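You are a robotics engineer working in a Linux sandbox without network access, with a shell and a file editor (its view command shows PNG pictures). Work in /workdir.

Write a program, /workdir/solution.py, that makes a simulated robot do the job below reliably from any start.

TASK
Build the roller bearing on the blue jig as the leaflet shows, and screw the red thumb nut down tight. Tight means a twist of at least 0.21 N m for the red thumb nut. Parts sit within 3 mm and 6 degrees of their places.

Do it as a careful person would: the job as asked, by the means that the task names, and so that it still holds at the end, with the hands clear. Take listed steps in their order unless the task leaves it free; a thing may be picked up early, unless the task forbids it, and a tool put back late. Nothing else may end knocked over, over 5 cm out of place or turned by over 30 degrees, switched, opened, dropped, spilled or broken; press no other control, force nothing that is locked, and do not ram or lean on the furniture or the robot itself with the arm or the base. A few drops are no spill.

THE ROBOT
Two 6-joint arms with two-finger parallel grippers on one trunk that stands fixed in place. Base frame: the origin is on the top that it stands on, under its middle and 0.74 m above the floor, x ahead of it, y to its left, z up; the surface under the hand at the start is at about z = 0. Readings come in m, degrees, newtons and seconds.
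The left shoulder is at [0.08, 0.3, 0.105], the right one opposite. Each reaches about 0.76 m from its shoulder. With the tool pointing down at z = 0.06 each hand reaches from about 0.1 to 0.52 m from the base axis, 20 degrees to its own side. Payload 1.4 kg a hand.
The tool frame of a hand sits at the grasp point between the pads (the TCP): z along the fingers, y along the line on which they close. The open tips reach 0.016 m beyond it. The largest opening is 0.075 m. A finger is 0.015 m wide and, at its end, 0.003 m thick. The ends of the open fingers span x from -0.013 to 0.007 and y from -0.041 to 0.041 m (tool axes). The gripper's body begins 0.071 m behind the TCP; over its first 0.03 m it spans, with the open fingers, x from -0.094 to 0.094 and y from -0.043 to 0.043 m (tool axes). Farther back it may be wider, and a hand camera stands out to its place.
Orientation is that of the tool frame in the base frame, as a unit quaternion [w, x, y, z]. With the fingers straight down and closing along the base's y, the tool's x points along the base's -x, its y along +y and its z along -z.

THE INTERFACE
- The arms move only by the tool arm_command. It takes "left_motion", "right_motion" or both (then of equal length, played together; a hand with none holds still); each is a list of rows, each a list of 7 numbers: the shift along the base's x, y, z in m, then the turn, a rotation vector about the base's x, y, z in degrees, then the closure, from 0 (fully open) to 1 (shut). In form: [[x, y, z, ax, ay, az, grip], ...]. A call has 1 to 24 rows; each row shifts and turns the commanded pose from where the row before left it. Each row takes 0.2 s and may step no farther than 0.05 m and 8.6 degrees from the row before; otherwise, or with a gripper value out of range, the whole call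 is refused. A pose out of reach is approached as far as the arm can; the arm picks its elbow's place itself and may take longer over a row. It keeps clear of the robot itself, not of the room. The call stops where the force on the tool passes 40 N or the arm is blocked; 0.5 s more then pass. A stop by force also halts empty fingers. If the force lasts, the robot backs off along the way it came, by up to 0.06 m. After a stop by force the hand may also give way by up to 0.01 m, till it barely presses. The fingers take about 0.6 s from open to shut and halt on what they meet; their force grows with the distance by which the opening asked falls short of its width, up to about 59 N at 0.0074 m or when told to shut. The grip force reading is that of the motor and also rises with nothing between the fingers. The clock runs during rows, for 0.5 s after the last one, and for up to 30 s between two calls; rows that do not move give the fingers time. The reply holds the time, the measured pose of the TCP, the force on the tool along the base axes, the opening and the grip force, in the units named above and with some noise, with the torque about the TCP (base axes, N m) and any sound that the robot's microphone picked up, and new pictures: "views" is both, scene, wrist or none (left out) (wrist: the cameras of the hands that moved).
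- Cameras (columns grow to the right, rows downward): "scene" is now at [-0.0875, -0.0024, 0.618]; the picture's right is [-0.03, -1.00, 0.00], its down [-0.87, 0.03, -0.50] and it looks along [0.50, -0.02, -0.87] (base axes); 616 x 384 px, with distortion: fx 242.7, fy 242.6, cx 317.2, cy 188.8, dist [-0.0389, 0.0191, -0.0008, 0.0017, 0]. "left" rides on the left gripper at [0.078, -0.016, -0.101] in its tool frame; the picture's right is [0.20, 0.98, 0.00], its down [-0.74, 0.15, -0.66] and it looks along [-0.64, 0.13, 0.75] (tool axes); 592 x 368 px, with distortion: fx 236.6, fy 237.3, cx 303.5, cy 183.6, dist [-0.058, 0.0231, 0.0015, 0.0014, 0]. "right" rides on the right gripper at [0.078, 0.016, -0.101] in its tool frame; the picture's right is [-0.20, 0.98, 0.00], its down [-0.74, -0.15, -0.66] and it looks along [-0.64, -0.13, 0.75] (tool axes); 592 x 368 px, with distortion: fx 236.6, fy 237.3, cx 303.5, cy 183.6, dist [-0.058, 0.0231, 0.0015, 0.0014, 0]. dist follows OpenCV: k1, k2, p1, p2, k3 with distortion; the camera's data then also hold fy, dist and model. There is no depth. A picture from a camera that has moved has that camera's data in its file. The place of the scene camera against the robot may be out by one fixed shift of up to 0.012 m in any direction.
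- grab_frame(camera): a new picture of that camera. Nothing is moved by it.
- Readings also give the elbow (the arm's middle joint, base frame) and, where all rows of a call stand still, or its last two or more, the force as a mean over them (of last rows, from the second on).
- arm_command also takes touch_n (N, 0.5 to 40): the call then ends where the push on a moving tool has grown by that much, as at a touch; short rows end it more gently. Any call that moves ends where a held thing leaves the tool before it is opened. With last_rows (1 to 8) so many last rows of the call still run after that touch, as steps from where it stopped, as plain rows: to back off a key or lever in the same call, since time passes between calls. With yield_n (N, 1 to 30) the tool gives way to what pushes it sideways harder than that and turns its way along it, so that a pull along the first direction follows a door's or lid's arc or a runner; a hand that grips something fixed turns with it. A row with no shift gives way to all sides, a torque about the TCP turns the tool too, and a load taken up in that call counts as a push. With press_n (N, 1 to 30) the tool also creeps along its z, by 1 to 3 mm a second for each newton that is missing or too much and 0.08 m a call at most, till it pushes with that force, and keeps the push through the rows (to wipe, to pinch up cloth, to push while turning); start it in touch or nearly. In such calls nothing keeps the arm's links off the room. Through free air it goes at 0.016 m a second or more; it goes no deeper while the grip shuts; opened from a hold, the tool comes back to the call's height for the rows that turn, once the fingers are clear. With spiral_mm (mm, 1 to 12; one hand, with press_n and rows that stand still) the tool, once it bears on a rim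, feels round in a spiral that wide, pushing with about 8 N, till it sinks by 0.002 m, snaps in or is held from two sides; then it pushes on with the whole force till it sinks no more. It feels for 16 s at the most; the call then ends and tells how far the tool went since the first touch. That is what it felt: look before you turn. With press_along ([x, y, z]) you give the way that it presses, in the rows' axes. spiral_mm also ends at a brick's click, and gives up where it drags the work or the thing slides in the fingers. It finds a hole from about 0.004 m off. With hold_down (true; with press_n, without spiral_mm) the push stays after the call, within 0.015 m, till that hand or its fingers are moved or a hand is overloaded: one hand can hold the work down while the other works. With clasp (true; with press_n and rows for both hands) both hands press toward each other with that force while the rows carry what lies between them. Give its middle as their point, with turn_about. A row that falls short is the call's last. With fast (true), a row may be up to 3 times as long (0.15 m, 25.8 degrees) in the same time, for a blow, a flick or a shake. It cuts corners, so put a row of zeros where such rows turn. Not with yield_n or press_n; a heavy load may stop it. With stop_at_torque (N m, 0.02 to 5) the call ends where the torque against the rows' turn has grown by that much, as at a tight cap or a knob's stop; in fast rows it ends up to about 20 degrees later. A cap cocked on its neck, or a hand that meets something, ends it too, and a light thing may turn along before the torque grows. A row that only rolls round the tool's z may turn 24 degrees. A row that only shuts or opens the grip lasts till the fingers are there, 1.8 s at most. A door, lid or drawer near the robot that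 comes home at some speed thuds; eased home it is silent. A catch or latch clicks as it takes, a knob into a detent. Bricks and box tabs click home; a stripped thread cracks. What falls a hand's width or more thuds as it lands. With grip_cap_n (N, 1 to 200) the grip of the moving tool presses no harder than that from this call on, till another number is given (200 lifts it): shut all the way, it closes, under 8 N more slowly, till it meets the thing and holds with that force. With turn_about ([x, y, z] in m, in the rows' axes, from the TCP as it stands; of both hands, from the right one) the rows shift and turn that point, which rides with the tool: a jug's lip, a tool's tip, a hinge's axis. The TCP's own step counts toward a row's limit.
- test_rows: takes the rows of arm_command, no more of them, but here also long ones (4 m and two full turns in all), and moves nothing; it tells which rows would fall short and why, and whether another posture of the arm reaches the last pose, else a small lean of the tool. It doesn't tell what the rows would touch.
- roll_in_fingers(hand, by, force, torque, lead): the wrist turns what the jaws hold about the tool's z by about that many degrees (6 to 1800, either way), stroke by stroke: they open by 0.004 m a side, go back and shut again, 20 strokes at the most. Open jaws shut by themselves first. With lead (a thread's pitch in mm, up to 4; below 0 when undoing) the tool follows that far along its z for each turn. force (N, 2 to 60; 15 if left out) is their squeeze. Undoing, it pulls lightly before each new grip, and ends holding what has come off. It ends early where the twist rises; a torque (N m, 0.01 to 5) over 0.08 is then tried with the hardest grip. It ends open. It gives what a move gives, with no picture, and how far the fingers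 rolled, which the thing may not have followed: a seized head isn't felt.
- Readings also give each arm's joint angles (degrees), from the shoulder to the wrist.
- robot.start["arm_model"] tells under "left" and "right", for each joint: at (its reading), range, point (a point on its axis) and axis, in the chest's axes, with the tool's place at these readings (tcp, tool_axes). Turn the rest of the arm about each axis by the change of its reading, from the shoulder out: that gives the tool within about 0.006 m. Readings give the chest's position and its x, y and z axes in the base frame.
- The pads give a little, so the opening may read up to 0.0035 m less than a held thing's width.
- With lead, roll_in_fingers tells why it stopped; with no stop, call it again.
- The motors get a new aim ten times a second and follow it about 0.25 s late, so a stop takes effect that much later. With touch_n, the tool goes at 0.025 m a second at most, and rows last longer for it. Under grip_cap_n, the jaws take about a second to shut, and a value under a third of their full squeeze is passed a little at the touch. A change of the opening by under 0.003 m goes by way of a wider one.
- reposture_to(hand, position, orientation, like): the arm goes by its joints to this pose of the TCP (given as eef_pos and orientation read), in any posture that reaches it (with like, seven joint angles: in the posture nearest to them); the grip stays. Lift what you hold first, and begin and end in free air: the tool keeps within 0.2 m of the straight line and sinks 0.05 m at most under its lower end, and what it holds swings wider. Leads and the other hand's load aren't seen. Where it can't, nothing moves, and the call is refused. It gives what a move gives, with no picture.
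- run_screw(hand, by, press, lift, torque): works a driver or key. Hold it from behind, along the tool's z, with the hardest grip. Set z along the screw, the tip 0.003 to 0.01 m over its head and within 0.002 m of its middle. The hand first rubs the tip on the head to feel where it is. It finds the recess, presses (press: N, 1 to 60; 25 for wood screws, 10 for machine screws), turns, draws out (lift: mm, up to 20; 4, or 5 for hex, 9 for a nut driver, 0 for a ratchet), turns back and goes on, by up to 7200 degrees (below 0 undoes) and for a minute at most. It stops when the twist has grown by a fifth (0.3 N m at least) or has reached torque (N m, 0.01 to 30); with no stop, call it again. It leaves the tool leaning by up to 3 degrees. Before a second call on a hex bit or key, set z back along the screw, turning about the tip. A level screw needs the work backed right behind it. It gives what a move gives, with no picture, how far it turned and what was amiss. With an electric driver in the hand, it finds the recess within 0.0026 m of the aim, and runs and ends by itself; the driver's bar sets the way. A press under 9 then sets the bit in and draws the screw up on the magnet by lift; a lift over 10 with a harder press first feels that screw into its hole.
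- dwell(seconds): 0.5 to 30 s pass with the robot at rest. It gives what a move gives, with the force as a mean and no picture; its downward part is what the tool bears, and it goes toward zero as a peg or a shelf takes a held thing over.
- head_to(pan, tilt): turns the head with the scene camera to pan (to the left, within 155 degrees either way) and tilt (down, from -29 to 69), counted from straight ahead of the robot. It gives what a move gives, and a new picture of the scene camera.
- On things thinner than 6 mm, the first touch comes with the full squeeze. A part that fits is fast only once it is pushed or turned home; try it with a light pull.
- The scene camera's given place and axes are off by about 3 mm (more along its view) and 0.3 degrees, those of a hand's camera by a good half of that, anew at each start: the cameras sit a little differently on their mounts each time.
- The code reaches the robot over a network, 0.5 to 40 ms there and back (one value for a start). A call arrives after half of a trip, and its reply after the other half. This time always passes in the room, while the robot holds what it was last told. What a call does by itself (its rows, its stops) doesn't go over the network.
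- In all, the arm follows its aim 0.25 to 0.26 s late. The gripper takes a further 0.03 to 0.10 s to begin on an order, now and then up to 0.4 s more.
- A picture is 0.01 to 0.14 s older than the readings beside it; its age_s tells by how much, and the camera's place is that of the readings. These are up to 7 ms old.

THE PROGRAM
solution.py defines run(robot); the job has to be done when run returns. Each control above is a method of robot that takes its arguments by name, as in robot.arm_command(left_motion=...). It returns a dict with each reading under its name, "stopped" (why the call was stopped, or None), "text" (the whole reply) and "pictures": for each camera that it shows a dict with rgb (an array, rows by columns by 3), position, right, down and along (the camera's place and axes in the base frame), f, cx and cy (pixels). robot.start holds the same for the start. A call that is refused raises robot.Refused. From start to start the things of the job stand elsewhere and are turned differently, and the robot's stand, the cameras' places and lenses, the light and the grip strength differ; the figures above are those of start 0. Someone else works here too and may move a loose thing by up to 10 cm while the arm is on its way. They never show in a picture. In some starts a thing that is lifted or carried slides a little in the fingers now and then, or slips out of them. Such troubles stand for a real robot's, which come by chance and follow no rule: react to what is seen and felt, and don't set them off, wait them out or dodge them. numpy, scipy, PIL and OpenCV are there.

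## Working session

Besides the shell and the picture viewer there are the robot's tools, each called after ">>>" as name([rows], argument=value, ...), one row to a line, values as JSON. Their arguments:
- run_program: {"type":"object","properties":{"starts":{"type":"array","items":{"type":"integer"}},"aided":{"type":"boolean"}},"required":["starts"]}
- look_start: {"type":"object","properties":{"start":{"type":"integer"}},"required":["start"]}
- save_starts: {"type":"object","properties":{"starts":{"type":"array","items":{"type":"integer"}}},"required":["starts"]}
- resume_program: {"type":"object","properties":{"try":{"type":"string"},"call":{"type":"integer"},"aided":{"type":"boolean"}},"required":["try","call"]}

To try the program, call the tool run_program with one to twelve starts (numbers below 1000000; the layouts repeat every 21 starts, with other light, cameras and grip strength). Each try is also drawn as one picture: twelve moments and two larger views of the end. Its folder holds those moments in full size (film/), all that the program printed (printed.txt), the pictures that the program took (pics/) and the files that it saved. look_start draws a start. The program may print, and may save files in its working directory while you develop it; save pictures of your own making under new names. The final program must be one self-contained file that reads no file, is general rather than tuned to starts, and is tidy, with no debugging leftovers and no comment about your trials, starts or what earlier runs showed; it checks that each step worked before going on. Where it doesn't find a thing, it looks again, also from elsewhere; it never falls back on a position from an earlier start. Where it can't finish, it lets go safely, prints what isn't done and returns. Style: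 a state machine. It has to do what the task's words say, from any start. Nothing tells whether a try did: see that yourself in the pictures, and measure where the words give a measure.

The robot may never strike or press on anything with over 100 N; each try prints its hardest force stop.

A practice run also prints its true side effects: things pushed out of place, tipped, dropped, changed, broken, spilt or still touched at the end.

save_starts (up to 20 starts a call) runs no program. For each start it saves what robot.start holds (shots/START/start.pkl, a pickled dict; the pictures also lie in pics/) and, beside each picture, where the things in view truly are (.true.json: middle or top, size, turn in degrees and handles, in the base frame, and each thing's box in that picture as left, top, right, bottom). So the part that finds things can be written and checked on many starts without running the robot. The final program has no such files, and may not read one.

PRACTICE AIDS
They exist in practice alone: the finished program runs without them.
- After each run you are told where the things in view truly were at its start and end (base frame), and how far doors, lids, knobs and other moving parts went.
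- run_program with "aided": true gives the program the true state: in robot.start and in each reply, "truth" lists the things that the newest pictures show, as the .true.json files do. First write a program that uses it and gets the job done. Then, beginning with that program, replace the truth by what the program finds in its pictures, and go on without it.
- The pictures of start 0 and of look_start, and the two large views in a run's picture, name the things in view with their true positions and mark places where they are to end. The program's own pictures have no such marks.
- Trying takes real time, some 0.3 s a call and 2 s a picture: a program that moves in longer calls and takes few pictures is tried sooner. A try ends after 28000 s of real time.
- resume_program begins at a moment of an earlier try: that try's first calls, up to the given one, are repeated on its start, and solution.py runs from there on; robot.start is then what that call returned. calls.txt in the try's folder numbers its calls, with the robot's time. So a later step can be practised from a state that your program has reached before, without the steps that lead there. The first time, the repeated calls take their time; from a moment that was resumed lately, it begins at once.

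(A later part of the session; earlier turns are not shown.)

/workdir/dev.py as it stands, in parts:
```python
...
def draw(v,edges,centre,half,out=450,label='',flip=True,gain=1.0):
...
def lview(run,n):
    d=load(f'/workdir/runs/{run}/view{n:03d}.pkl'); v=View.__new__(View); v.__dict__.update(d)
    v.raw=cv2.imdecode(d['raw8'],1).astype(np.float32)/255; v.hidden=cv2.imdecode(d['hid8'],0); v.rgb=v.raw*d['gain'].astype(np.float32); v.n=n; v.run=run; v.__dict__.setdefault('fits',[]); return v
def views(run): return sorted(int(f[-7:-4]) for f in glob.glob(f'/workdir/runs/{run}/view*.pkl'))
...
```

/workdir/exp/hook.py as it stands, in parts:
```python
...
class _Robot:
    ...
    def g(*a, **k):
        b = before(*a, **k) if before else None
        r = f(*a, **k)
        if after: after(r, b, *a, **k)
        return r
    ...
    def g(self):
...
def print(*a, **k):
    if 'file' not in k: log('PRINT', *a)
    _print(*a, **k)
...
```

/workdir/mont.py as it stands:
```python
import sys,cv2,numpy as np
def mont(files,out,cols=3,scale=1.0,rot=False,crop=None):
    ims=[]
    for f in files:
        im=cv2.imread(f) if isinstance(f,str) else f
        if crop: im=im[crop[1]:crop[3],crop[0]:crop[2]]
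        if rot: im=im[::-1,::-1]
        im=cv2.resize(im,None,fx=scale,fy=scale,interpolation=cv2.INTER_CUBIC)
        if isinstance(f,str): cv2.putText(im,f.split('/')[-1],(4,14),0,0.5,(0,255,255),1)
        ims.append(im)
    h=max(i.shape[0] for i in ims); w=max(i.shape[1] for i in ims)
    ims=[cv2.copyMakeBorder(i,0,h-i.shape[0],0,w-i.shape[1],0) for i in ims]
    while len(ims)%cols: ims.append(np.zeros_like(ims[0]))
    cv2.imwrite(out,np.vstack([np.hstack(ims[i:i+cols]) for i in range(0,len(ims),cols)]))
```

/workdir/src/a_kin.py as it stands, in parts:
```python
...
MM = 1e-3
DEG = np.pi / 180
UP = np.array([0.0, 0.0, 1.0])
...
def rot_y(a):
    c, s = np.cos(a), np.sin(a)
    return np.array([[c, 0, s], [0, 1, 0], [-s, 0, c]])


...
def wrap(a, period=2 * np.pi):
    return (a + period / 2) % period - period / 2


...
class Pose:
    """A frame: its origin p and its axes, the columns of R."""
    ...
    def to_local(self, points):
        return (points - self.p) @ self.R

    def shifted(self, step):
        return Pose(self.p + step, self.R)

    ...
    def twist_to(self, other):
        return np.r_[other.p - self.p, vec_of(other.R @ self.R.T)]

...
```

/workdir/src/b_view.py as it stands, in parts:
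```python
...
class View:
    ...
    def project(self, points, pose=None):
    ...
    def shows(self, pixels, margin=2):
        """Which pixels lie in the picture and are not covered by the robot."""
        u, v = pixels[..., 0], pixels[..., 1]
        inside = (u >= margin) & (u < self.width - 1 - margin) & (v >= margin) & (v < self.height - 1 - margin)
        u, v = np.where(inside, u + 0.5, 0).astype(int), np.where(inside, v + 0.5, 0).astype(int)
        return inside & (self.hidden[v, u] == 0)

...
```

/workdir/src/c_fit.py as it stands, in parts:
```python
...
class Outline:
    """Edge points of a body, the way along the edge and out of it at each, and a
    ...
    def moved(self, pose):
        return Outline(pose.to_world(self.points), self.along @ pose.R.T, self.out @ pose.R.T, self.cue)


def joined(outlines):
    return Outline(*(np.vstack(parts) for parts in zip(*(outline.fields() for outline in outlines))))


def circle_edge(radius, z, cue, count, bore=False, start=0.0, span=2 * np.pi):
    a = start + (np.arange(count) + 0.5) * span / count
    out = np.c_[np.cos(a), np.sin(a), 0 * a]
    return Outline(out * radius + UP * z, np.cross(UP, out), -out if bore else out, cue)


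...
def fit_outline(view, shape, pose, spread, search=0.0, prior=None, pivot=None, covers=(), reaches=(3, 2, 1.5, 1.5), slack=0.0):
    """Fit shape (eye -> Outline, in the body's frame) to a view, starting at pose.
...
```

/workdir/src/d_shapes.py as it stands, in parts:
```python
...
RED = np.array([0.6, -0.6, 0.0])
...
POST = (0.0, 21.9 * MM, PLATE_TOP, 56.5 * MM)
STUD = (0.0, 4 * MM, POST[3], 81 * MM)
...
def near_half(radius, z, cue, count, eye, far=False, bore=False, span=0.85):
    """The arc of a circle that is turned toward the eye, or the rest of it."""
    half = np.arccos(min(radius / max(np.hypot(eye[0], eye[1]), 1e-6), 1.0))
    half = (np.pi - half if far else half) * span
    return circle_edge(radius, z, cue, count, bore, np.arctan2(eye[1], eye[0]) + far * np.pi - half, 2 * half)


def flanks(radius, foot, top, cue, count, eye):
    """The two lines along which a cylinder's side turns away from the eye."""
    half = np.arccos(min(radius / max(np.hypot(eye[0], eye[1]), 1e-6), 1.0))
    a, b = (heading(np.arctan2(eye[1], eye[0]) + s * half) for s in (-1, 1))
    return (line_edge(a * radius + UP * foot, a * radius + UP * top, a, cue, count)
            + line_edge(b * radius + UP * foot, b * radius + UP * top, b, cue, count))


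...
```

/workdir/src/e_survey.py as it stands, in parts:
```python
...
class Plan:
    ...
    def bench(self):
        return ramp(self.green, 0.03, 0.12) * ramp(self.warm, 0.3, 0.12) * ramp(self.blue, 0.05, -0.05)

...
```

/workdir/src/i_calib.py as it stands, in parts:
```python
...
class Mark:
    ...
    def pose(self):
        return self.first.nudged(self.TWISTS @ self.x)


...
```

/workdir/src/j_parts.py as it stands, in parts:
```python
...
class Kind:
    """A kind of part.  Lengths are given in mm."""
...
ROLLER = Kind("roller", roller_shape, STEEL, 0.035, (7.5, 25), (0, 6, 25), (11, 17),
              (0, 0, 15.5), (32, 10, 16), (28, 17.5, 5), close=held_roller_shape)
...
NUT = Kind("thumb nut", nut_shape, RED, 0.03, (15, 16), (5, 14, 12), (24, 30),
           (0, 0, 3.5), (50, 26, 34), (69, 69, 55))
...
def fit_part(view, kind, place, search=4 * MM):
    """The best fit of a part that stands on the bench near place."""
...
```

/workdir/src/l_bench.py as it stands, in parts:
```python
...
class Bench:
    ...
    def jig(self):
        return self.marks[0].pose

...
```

View /workdir/v/a.png

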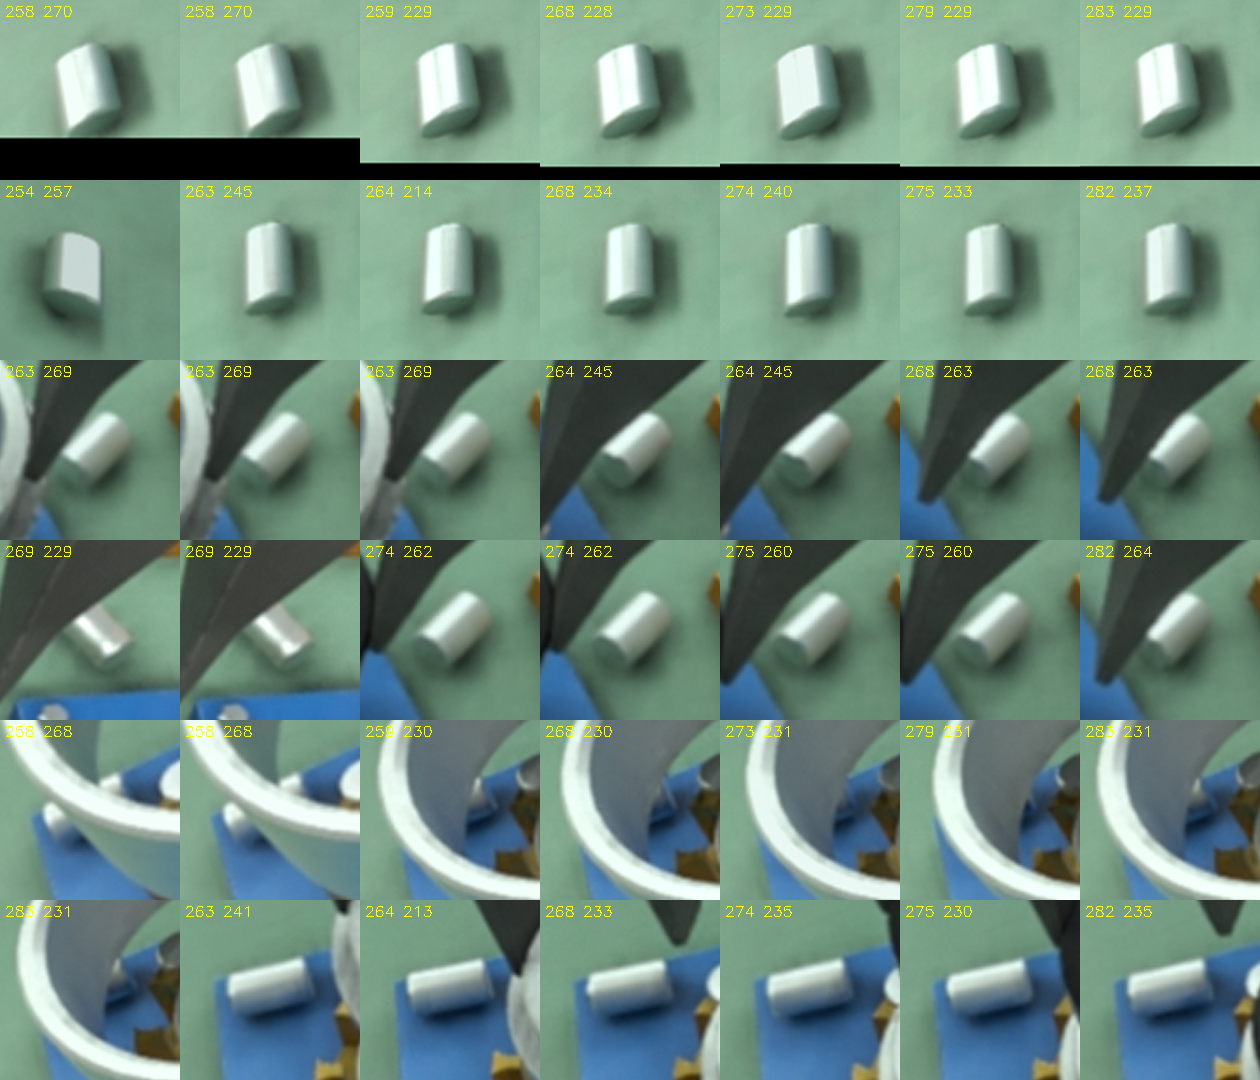

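```bash
cd /workdir && cat > exp/l2.py <<'EOF'
from dev import *
ims=[]
for run in ('013_start1','014_start9','017_start1','018_start1','023_start1'):
    k=0
    for n in views(run):
        v=lview(run,n)
        if v.phase=='release' or run[:3]=='023':
            nb=len(v.built)
            if run[:3] in ('013','014') and nb not in (1,2,3,9,13): continue
            print(run,n,nb,v.built[-1][0].name)
            ims.append(draw(v,[],v.jig.p+UP*0.04,0.065,300,f'{run[:3]} {n} {v.built[-1][0].name}'))
mont(ims,'v/a.png',5)
EOF
python3 -c "exec(open('exp/l2.py').read())"
```

```text
013_start1 24 1 inner ring
013_start1 42 2 cage
013_start1 59 3 roller
013_start1 157 9 roller
013_start1 248 13 roller
017_start1 268 16 angle ring
017_start1 282 17 clamp disc
023_start1 303 17 clamp disc
023_start1 329 17 clamp disc
023_start1 330 17 clamp disc
```

View /workdir/v/a.png

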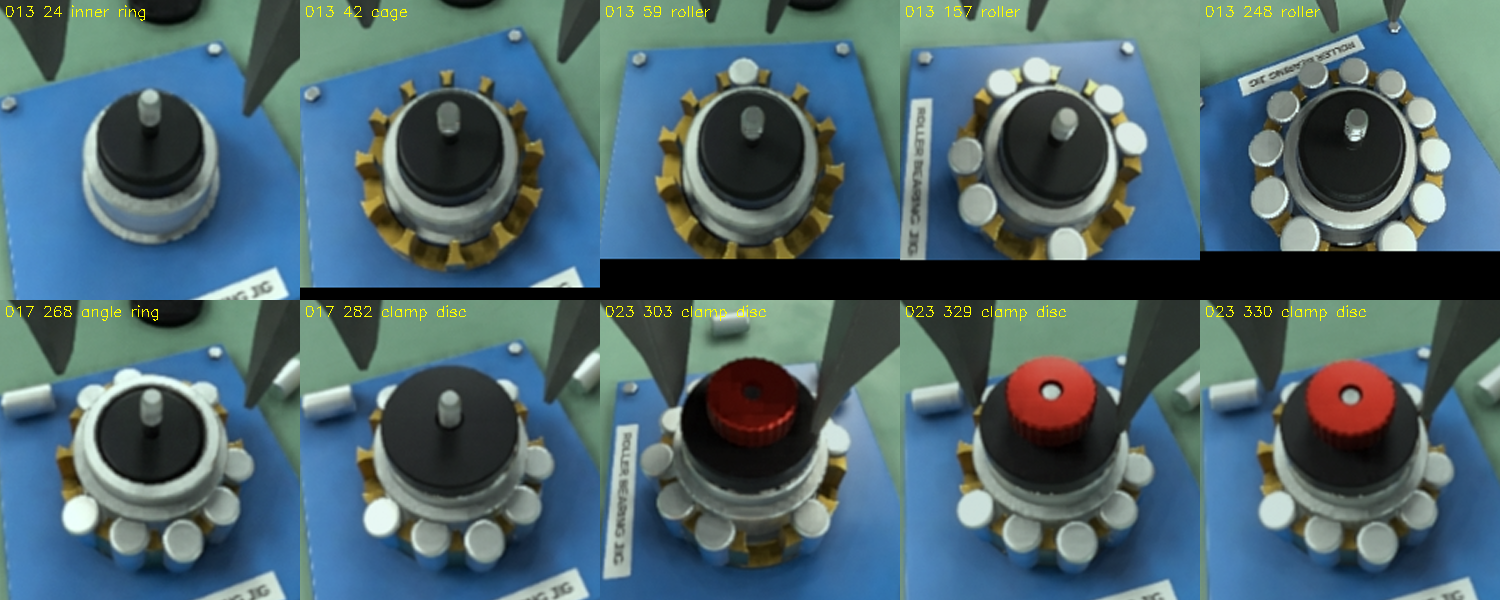

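```bash
cd /workdir && cat > exp/l3.py <<'EOF'
from dev import *
def nut2(eye):
    return (near_half(14.9 * MM, 15.9 * MM, RED, 30, eye, far=True, span=1) + near_half(14.9 * MM, 2.3 * MM, RED, 16, eye)
            + circle_edge(4.2 * MM, 15.9 * MM, RED, 14, bore=True))
def test(v,kind,pose,shape=None,covers=None):
    out=[]
    for dz in (0,-3,-6,-12):
        p=v.jig@pose.shifted(UP*dz*MM)
        cv=[(v.jig,POST),(v.jig,STUD)] if kind not in (NUT,) else []
        f=fit_outline(v,shape or kind.shape,p,np.array([0.7*MM,0.7*MM,1.5*MM,1*DEG,1*DEG,2*DEG if kind.turn else 1e-4]),covers=cv,reaches=(4,2.5,1.5,1.5),slack=0.7*MM)
        d=(v.jig@pose).twist_to(f.pose)
        out.append('%.2f/%3d [%4.1f %4.1f %4.1f] t%.1f'%(f.support,f.count,*(d[:3]*1e3),f.pose.tilt/DEG))
    return ' | '.join(out)
for run in ('013_start1','013_start9','014_start9','017_start1','023_start1'):
    last=None
    for n in views(run):
        v=lview(run,n)
        if run[:3]=='023': print(run,n,'nut',test(v,NUT,Pose(UP*NUT.seat),nut2)); continue
        if v.phase=='release':
            k,p=v.built[-1]
            print(run,n,k.name[:6].ljust(6),test(v,k,p), ' ABSENT', test(last,k,p)[:32] if last else '')
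            last=v
EOF
python3 -c "exec(open('exp/l3.py').read())"
```

```text
013_start1 24 inner  0.84/ 43 [-0.0 -0.1  1.2] t1.3 | 0.84/ 43 [ 0.1 -0.1  0.9] t1.3 | 0.84/ 43 [ 0.1 -0.1  0.7] t1.2 | 0.88/ 45 [ 0.5 -0.2 -0.9] t1.0  ABSENT 
013_start1 42 cage   0.94/232 [-0.6  0.2 -0.1] t0.2 | 0.92/227 [-0.6  0.2 -0.4] t0.2 | 0.95/232 [-0.5  0.2 -0.7] t0.3 | 0.92/227 [-0.5  0.3 -1.2] t0.3  ABSENT 0.04/  9 [ 0.0 -0.4 -0.2] t0.5 |
013_start1 59 roller 1.00/ 21 [ 0.5  0.3 -0.0] t1.5 | 1.00/ 21 [ 1.0  0.3 -1.0] t1.5 | 1.00/ 21 [ 1.4  0.2 -2.1] t1.6 | 0.13/  2 [ 0.8  0.1 -10.2] t0.7  ABSENT 0.20/  3 [-0.0  1.0 -0.7] t0.9 |
013_start1 81 roller 0.92/ 22 [ 0.9  0.3  2.0] t1.7 | 0.92/ 22 [ 0.6 -0.0  0.8] t1.5 | 0.88/ 21 [ 0.2 -0.4 -0.6] t1.3 | 0.88/ 21 [-0.5 -1.1 -4.1] t0.5  ABSENT 0.00/  0 [ 0.0  0.0  0.0] t0.0 |
013_start1 92 roller 0.88/ 21 [ 0.6  0.4 -3.3] t2.6 | 0.88/ 21 [ 0.8  0.9 -4.4] t2.6 | 0.83/ 20 [ 0.9  1.4 -5.5] t2.7 | 0.24/  4 [ 0.8  0.1 -11.6] t0.7  ABSENT 0.42/ 10 [-0.8 -0.4  0.6] t0.8 |
013_start1 112 roller 0.88/ 21 [ 0.7  0.2  1.8] t0.8 | 0.88/ 21 [ 1.0 -0.3  0.8] t0.8 | 0.83/ 20 [ 1.2 -0.7 -0.2] t0.9 | 0.79/ 19 [ 1.7 -1.6 -2.3] t0.9  ABSENT 0.06/  1 [ 0.7 -0.3  0.8] t0.6 |
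013_start1 131 roller 1.00/ 24 [ 0.1  0.2 -0.7] t1.2 | 1.00/ 24 [ 0.4  0.4 -1.6] t1.2 | 1.00/ 24 [ 0.8  0.5 -2.3] t1.0 | 1.00/ 24 [ 1.6  0.9 -4.1] t1.0  ABSENT 0.21/  5 [-0.1 -0.9  0.4] t0.7 |
013_start1 141 roller 1.00/ 24 [-0.1  0.7  3.7] t1.7 | 1.00/ 24 [-0.2  0.3  2.8] t1.7 | 1.00/ 24 [-0.4 -0.1  1.7] t1.6 | 0.67/ 16 [-0.4 -1.7 -3.8] t0.8  ABSENT 0.00/  0 [ 0.0  0.0  0.0] t0.0 |
013_start1 157 roller 0.88/ 21 [ 0.8  0.4 -4.6] t2.6 | 0.96/ 23 [ 0.8  0.9 -5.9] t2.8 | 0.96/ 23 [ 0.9  1.4 -7.1] t2.8 | 1.00/ 24 [ 0.9  2.3 -9.2] t2.8  ABSENT 0.29/  7 [-0.2 -1.4  1.0] t1.2 |
013_start1 167 roller 1.00/ 21 [ 0.5  0.0 -0.1] t0.8 | 1.00/ 22 [ 0.8 -0.3 -0.9] t0.7 | 0.95/ 21 [ 1.3 -0.6 -2.1] t0.9 | 0.70/ 14 [ 1.9 -1.0 -5.3] t1.6  ABSENT 0.12/  3 [-1.6 -0.8 -2.0] t1.7 |
013_start1 200 roller 1.00/ 21 [-0.3  0.9 -3.8] t1.8 | 1.00/ 21 [ 0.0  1.3 -4.6] t1.8 | 1.00/ 21 [ 0.3  1.7 -5.6] t1.8 | 0.35/  6 [ 0.8  1.5 -9.5] t1.4  ABSENT 0.12/  3 [ 0.5 -0.2  1.0] t0.4 |
013_start1 211 roller 1.00/ 24 [ 0.4  1.0  2.7] t1.5 | 1.00/ 24 [ 0.5  0.5  1.6] t1.5 | 1.00/ 24 [ 0.6  0.1  0.6] t1.5 | 1.00/ 24 [ 0.8 -0.9 -1.7] t1.4  ABSENT 0.17/  2 [-0.9  0.9 -0.1] t1.1 |
013_start1 248 roller 1.00/ 20 [ 0.9  0.2  1.6] t1.2 | 1.00/ 20 [ 0.6  0.4  0.7] t1.1 | 1.00/ 21 [ 0.1  0.7 -0.6] t0.6 | 1.00/ 20 [-0.7  1.3 -2.8] t0.5  ABSENT 0.17/  4 [-0.4 -0.5  0.5] t0.5 |
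013_start9 30 inner  0.84/ 43 [ 0.1  0.6 -1.5] t0.2 | 0.86/ 43 [ 0.4  0.7 -2.2] t0.1 | 0.86/ 43 [ 0.5  0.7 -2.7] t0.1 | 0.80/ 40 [ 1.0  0.7 -5.3] t0.4  ABSENT 
013_start9 47 cage   0.90/220 [-0.3  0.0  0.4] t0.2 | 0.91/224 [-0.2  0.0  0.1] t0.2 | 0.91/224 [-0.2  0.0  0.0] t0.2 | 0.90/219 [-0.2  0.0 -0.4] t0.2  ABSENT 0.03/  7 [ 0.6  1.2 -0.2] t1.2 |
013_start9 61 roller 1.00/ 23 [ 1.4  0.1 -3.0] t3.4 | 1.00/ 24 [ 1.8  0.2 -3.8] t3.3 | 1.00/ 24 [ 2.4  0.2 -4.8] t3.3 | 0.27/  4 [ 0.9 -0.6 -10.2] t0.9  ABSENT 0.29/  5 [-0.7  0.9 -1.2] t1.2 |
013_start9 72 roller 1.00/ 24 [-0.6  0.5  1.8] t1.0 | 1.00/ 24 [-0.3  0.2  0.9] t1.0 | 1.00/ 24 [ 0.0 -0.2  0.0] t1.1 | 0.25/  6 [-0.0 -0.2 -11.6] t0.4  ABSENT 0.15/  2 [-0.5 -0.2 -0.3] t0.4 |
013_start9 89 roller 1.00/ 24 [-0.1 -1.1  2.9] t1.8 | 1.00/ 24 [ 0.1 -0.7  2.0] t1.9 | 1.00/ 24 [ 0.2 -0.2  1.0] t1.9 | 1.00/ 24 [ 0.5  0.8 -1.2] t1.7  ABSENT 0.33/  8 [ 0.8 -0.1  2.9] t0.4 |
013_start9 103 roller 1.00/ 23 [-0.0 -0.1  1.1] t0.1 | 0.96/ 23 [ 0.2 -0.6  0.0] t0.2 | 0.96/ 23 [ 0.4 -0.9 -0.8] t0.2 | 0.50/ 10 [ 1.1 -2.0 -6.0] t1.9  ABSENT 0.31/  5 [ 0.3  0.9  0.6] t0.8 |
013_start9 115 roller 0.95/ 19 [ 0.2 -0.4  0.1] t0.4 | 0.90/ 18 [ 0.6 -0.2 -1.0] t0.5 | 0.95/ 19 [ 1.1  0.0 -2.2] t0.7 | 0.89/ 17 [ 2.3  0.5 -5.2] t1.4  ABSENT 0.29/  7 [ 0.6 -1.1  1.8] t1.2 |
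017_start1 268 angle  0.95/ 74 [-0.5  0.2  2.0] t0.3 | 0.96/ 46 [-0.4  0.2  0.7] t1.0 | 0.90/ 36 [-0.4  0.3  0.1] t2.1 | 0.88/ 35 [ 0.5  0.4 -2.9] t3.3  ABSENT 
017_start1 282 clamp  0.98/ 63 [ 0.1  0.1 -0.7] t1.2 | 0.98/ 63 [ 0.2  0.1 -0.9] t1.3 | 0.98/ 63 [ 0.3  0.1 -1.0] t1.4 | 0.33/ 21 [-1.5 -0.1 -9.4] t0.3  ABSENT 0.16/ 10 [ 0.5  0.2  1.6] t0.1 |
023_start1 303 nut 0.75/ 45 [-0.1 -0.3  0.9] t0.8 | 0.72/ 43 [-0.1  0.2  0.3] t0.8 | 0.43/ 26 [-0.8  1.1 -1.4] t0.3 | 0.05/  3 [ 0.1  0.0 -11.6] t0.0
023_start1 329 nut 0.80/ 48 [-1.5  0.5  3.2] t0.7 | 0.78/ 47 [-1.1  0.4  2.7] t0.8 | 0.78/ 47 [-0.7  0.3  2.3] t1.1 | 0.10/  6 [ 0.3  0.1 -9.2] t0.2
023_start1 330 nut 0.75/ 45 [-1.4  0.5  3.7] t0.5 | 0.73/ 44 [-1.0  0.3  3.2] t0.7 | 0.77/ 46 [-0.5  0.2  2.5] t0.9 | 0.07/  4 [ 1.0 -1.0 -7.5] t0.7
```

```bash
cd /workdir && mkdir -p bak && cp -r src bak/src_a && cat ed.py && cat exp/p1.py && cat > exp/l4.py <<'EOF'
from dev import *
BRIGHT = np.array([0.5, -0.2, 0.6])
def fallen_roller_shape(eye):
    """A roller that lies along its x axis; its end faces and its underside mirror the bench."""
    radius, half = 7.5 * MM, 12 * MM
    lying = Pose(UP * radius, rot_y(np.pi / 2))
    eye = lying.to_local(eye)
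    up = np.pi + wrap(np.arctan2(eye[1], eye[0]) - np.pi) / 2
    ends = [circle_edge(radius, s * half, BRIGHT, 8, start=up - 0.9, span=1.8) for s in (-1, 1)]
    ends = [Outline(end.points, end.along, UP * s, BRIGHT) for end, s in zip(ends, (-1, 1))]
    return joined(ends + [flanks(radius - 0.5 * MM, -half + MM, half - MM, BRIGHT, 10, eye)]).moved(lying)
FALLEN = Kind("fallen roller", fallen_roller_shape, BRIGHT, 0.035, (14, 15), (0, 7, 13), (17, 23), (0, 0, 2.5), (32, 10, 16), (0,0,0), np.pi)
L=[(0.355,0.023,0.0),(0.323,0.236,0.0),(0.375,0.17,0.012)]
ims=[]
for run in ('016_start1','017_start1'):
    for n in views(run):
        v=lview(run,n)
        for p in L:
            p=np.array(p)+[-0.0057,-0.0039,0]
            uv=v.project(p[None]); d=np.linalg.norm(v.pose.p-p)
            if v.shows(uv,15).all() and v.pose.to_local(p)[2]>0:
                t=time.time(); f=fit_part(v,FALLEN,p+[0.002,-0.002,0]); t=time.time()-t; g=fit_part(v,ROLLER,p)
                ims.append((tuple(p),run,n,draw(v,[f.edges],p,0.03,180,f'{f.support:.2f} {f.count} {f.pose.yaw/DEG:.0f} r{g.support:.2f}'))); print(n,(f.pose.p-p)*1e3,f.pose.yaw/DEG,t)
sel=[]
for k in sorted({i[0] for i in ims}):
    a=[i[3] for i in ims if i[0]==k]; sel+=[a[int(j)] for j in np.linspace(0,len(a)-1,7)]
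cv2.imwrite('v/a.png',np.vstack([np.hstack(sel[i:i+7]) for i in range(0,21,7)]))
# standing rollers
res=[]
for run in ('013_start1','013_start9'):
    for n in views(run):
        v=lview(run,n)
        for who,nm,p0,p1,cam,sup in v.fits:
            if who=='fit_part' and nm=='roller_shape' and sup>0.7: res.append(fit_part(v,FALLEN,p1.p*[1,1,0],12*MM).support)
print(np.round(res,2))
EOF
python3 -c "exec(open('exp/l4.py').read())" | tail -36
```

```text
def sub(f,a,b,n=1):
    f='/workdir/'+f; s=open(f).read(); assert a in s,(f,a); open(f,'w').write(s.replace(a,b) if n==0 else s.replace(a,b,n))
def block(f,a,b,new):
    """replace from the start of a up to (not including) the next b; b=None: to the end"""
    f='/workdir/'+f; s=open(f).read(); i=s.index(a); j=len(s) if b is None else s.index(b,i+len(a)); open(f,'w').write(s[:i]+new+s[j:])
import sys; sys.path.insert(0,'/workdir')
from dev import *
NAMES={'bearing roller':ROLLER,'ribbed inner ring':INNER,'brass cage':CAGE,'wide outer ring':OUTER,'clamp disc':DISC,'thin angle ring':ANGLE,'red thumb nut':NUT}
class R: pass
def sim(i,verbose=False):
    rb=R(); rb.start=start(i); hands=[Hand(rb,n) for n in SIDE]
    jig,tray,lf,T=pickle.load(open(f'shots/{i}/lay.pkl','rb'))
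    b=Bench(jig,tray,lf,[h.eye for h in hands]); b.loose=[Part(NAMES[t['name']],Pose([*t['centre'][:2],0],rot_z(t['yaw']*DEG))) for t in T]
    pl=Planner(b,hands); out=[]; t0=time.process_time()
    for h in hands: h.arm.q=park_posture(h.name)
    out.append('S%d,%d'%tuple(len(pl.sighting_postures(h,6)) for h in hands)); busy=pl.builder
    while b.next_kind and len(out)<45:
        k=b.next_kind
        if not any(p.kind is k for p in b.loose):
            e=pl.entries(k); out.append('(%s%s)'%(k.name[0],'%.0f'%(np.arcsin(e[0][2].R[0,2])/DEG) if e else 'X')); b.built.append(Part(k,Pose(b.seat(k)))); continue
        m=pl.next_move(busy)
        if m is None: p=[p for p in b.loose if p.kind is k][0]; out.append('FAIL:%s%s'%(k.name,p.pose.p[:2])); b.forget(p); b.built.append(Part(k,Pose(b.seat(k)))); continue
        busy=m.hand; pitch=np.arcsin(m.grip.R[0,2])/DEG; tag=m.hand.name[0].upper()+k.name[0]+('%.0f'%pitch if abs(pitch)>1 else '')
        q0=m.hand.arm.q; w=find_way(pl.space(m.hand),m.hand.name,q0,m.pick.above,hand_points(0.075)); m.hand.arm.q=m.pick.above; m.hand.hold(m.part,m.grip.inv())
        st=pl.entering(m.hand,k,m.grip) if m.spot is None else pl.leaving(m.hand,m.part,m.spot,m.grip)
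        w2=find_way(pl.space(m.hand),m.hand.name,m.pick.above,st.above,m.hand.points(k.widths[2])); m.hand.hold(None,None); m.hand.arm.q=st.above; pl.other(m.hand).arm.q=park_posture(pl.other(m.hand).name)
        tag+='!'*(w is None)+'?'*(w2 is None)
        if m.spot is None: b.forget(m.part); m.part.pose=Pose(b.seat(k)); b.built.append(m.part); out.append(tag)
        else: m.part.pose=Pose(m.spot); m.part.brought=True; out.append(tag+'>')
        if verbose: print(tag,m.cost,m.spot,m.pick.above/DEG,st.above/DEG)
    print(i,' '.join(out),'%.0fs'%(time.process_time()-t0),flush=True)
if __name__=='__main__':
    for i in map(int,sys.argv[1:]): sim(i,len(sys.argv)==2)
258 [ 0.6699 -0.1369 -0.0269] 3.119423425130749 0.07165980339050293
258 [ 1.8461 -0.8982  0.0037] 75.59979589534238 0.08315873146057129
259 [ 1.3519  0.0006 -0.0429] 4.693816254353799 0.1171879768371582
259 [ 1.26   -5.6966 -0.0002] 10.560035700484518 0.12067055702209473
268 [ 0.983  -0.1086 -0.0381] 4.3424689553985845 0.12889957427978516
268 [0.3775 3.5136 0.0015] 88.42667151504266 0.12323451042175293
273 [ 0.6997 -0.0492 -0.0319] 4.4635267512020915 0.08605074882507324
273 [ 1.2683  1.8812 -0.0009] 79.2455182211146 0.09608960151672363
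279 [ 1.0211 -0.1313 -0.0321] 5.478974002827906 0.10998320579528809
279 [-0.5135  0.7452 -0.0035] 90.06710925161026 0.10869312286376953
283 [ 1.2206  0.0271 -0.0227] 3.21754022733023 0.1300516128540039
283 [ 1.3356 -1.0181 -0.002 ] 78.70520212443803 0.12290072441101074
254 [-3.8742  0.188  -0.0064] 4.7203736166992485 0.1199791431427002
263 [-1.1834  0.3158  0.008 ] 115.76665719579191 0.11620664596557617
263 [ 1.189  -0.2171 -0.0175] 2.642362132524158 0.11699628829956055
263 [ 0.8441 -0.6067  0.0197] 87.13558727415861 0.11440134048461914
264 [-0.7487 -0.0838  0.0054] 117.78666053761926 0.13363862037658691
264 [ 1.0437  0.1515 -0.0255] 3.194304871023303 0.13910579681396484
264 [ 0.9089 -0.3078  0.0196] 86.44869711562782 0.1169891357421875
268 [-1.2153  0.1498  0.0029] 115.08652732124996 0.1352097988128662
268 [ 0.7492 -0.0012 -0.0083] 2.11259941819019 0.1351156234741211
268 [ 0.4728 -0.5598  0.0217] 87.12582317472754 0.11617851257324219
269 [-0.9915  0.3741  0.0033] 111.7318397087255 0.09254789352416992
274 [-1.1208  0.6571  0.0162] 113.92757491701362 0.11461973190307617
274 [ 0.6153 -0.1106 -0.0018] 2.077865769371596 0.12396073341369629
274 [ 0.5388 -0.4398  0.0193] 87.36780293258099 0.11326432228088379
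275 [-1.0958  0.2652  0.012 ] 116.20632846242341 0.11694836616516113
275 [ 0.5447 -0.068  -0.0072] 0.40235352301646626 0.11470890045166016
275 [ 0.4176 -0.8184  0.0263] 87.46571053378017 0.11575579643249512
282 [-1.1387  0.7272  0.0037] 118.53243286351628 0.11828374862670898
282 [ 0.8302 -0.1029 -0.0064] 1.7044444942486388 0.10405325889587402
282 [ 0.5393 -0.5683  0.0243] 86.41096445286885 0.10147762298583984
[0.5  0.44 0.44 0.44 0.47 0.39 0.56 0.53 0.39 0.42 0.48 0.44 0.5  0.44 0.44 0.42 0.39 0.5  0.5  0.37 0.53 0.47 0.64 0.56 0.47 0.5  0.5  0.48 0.28 0.31 0.33 0.42 0.44 0.43 0.58 0.5  0.53 0.42 0.45]
```

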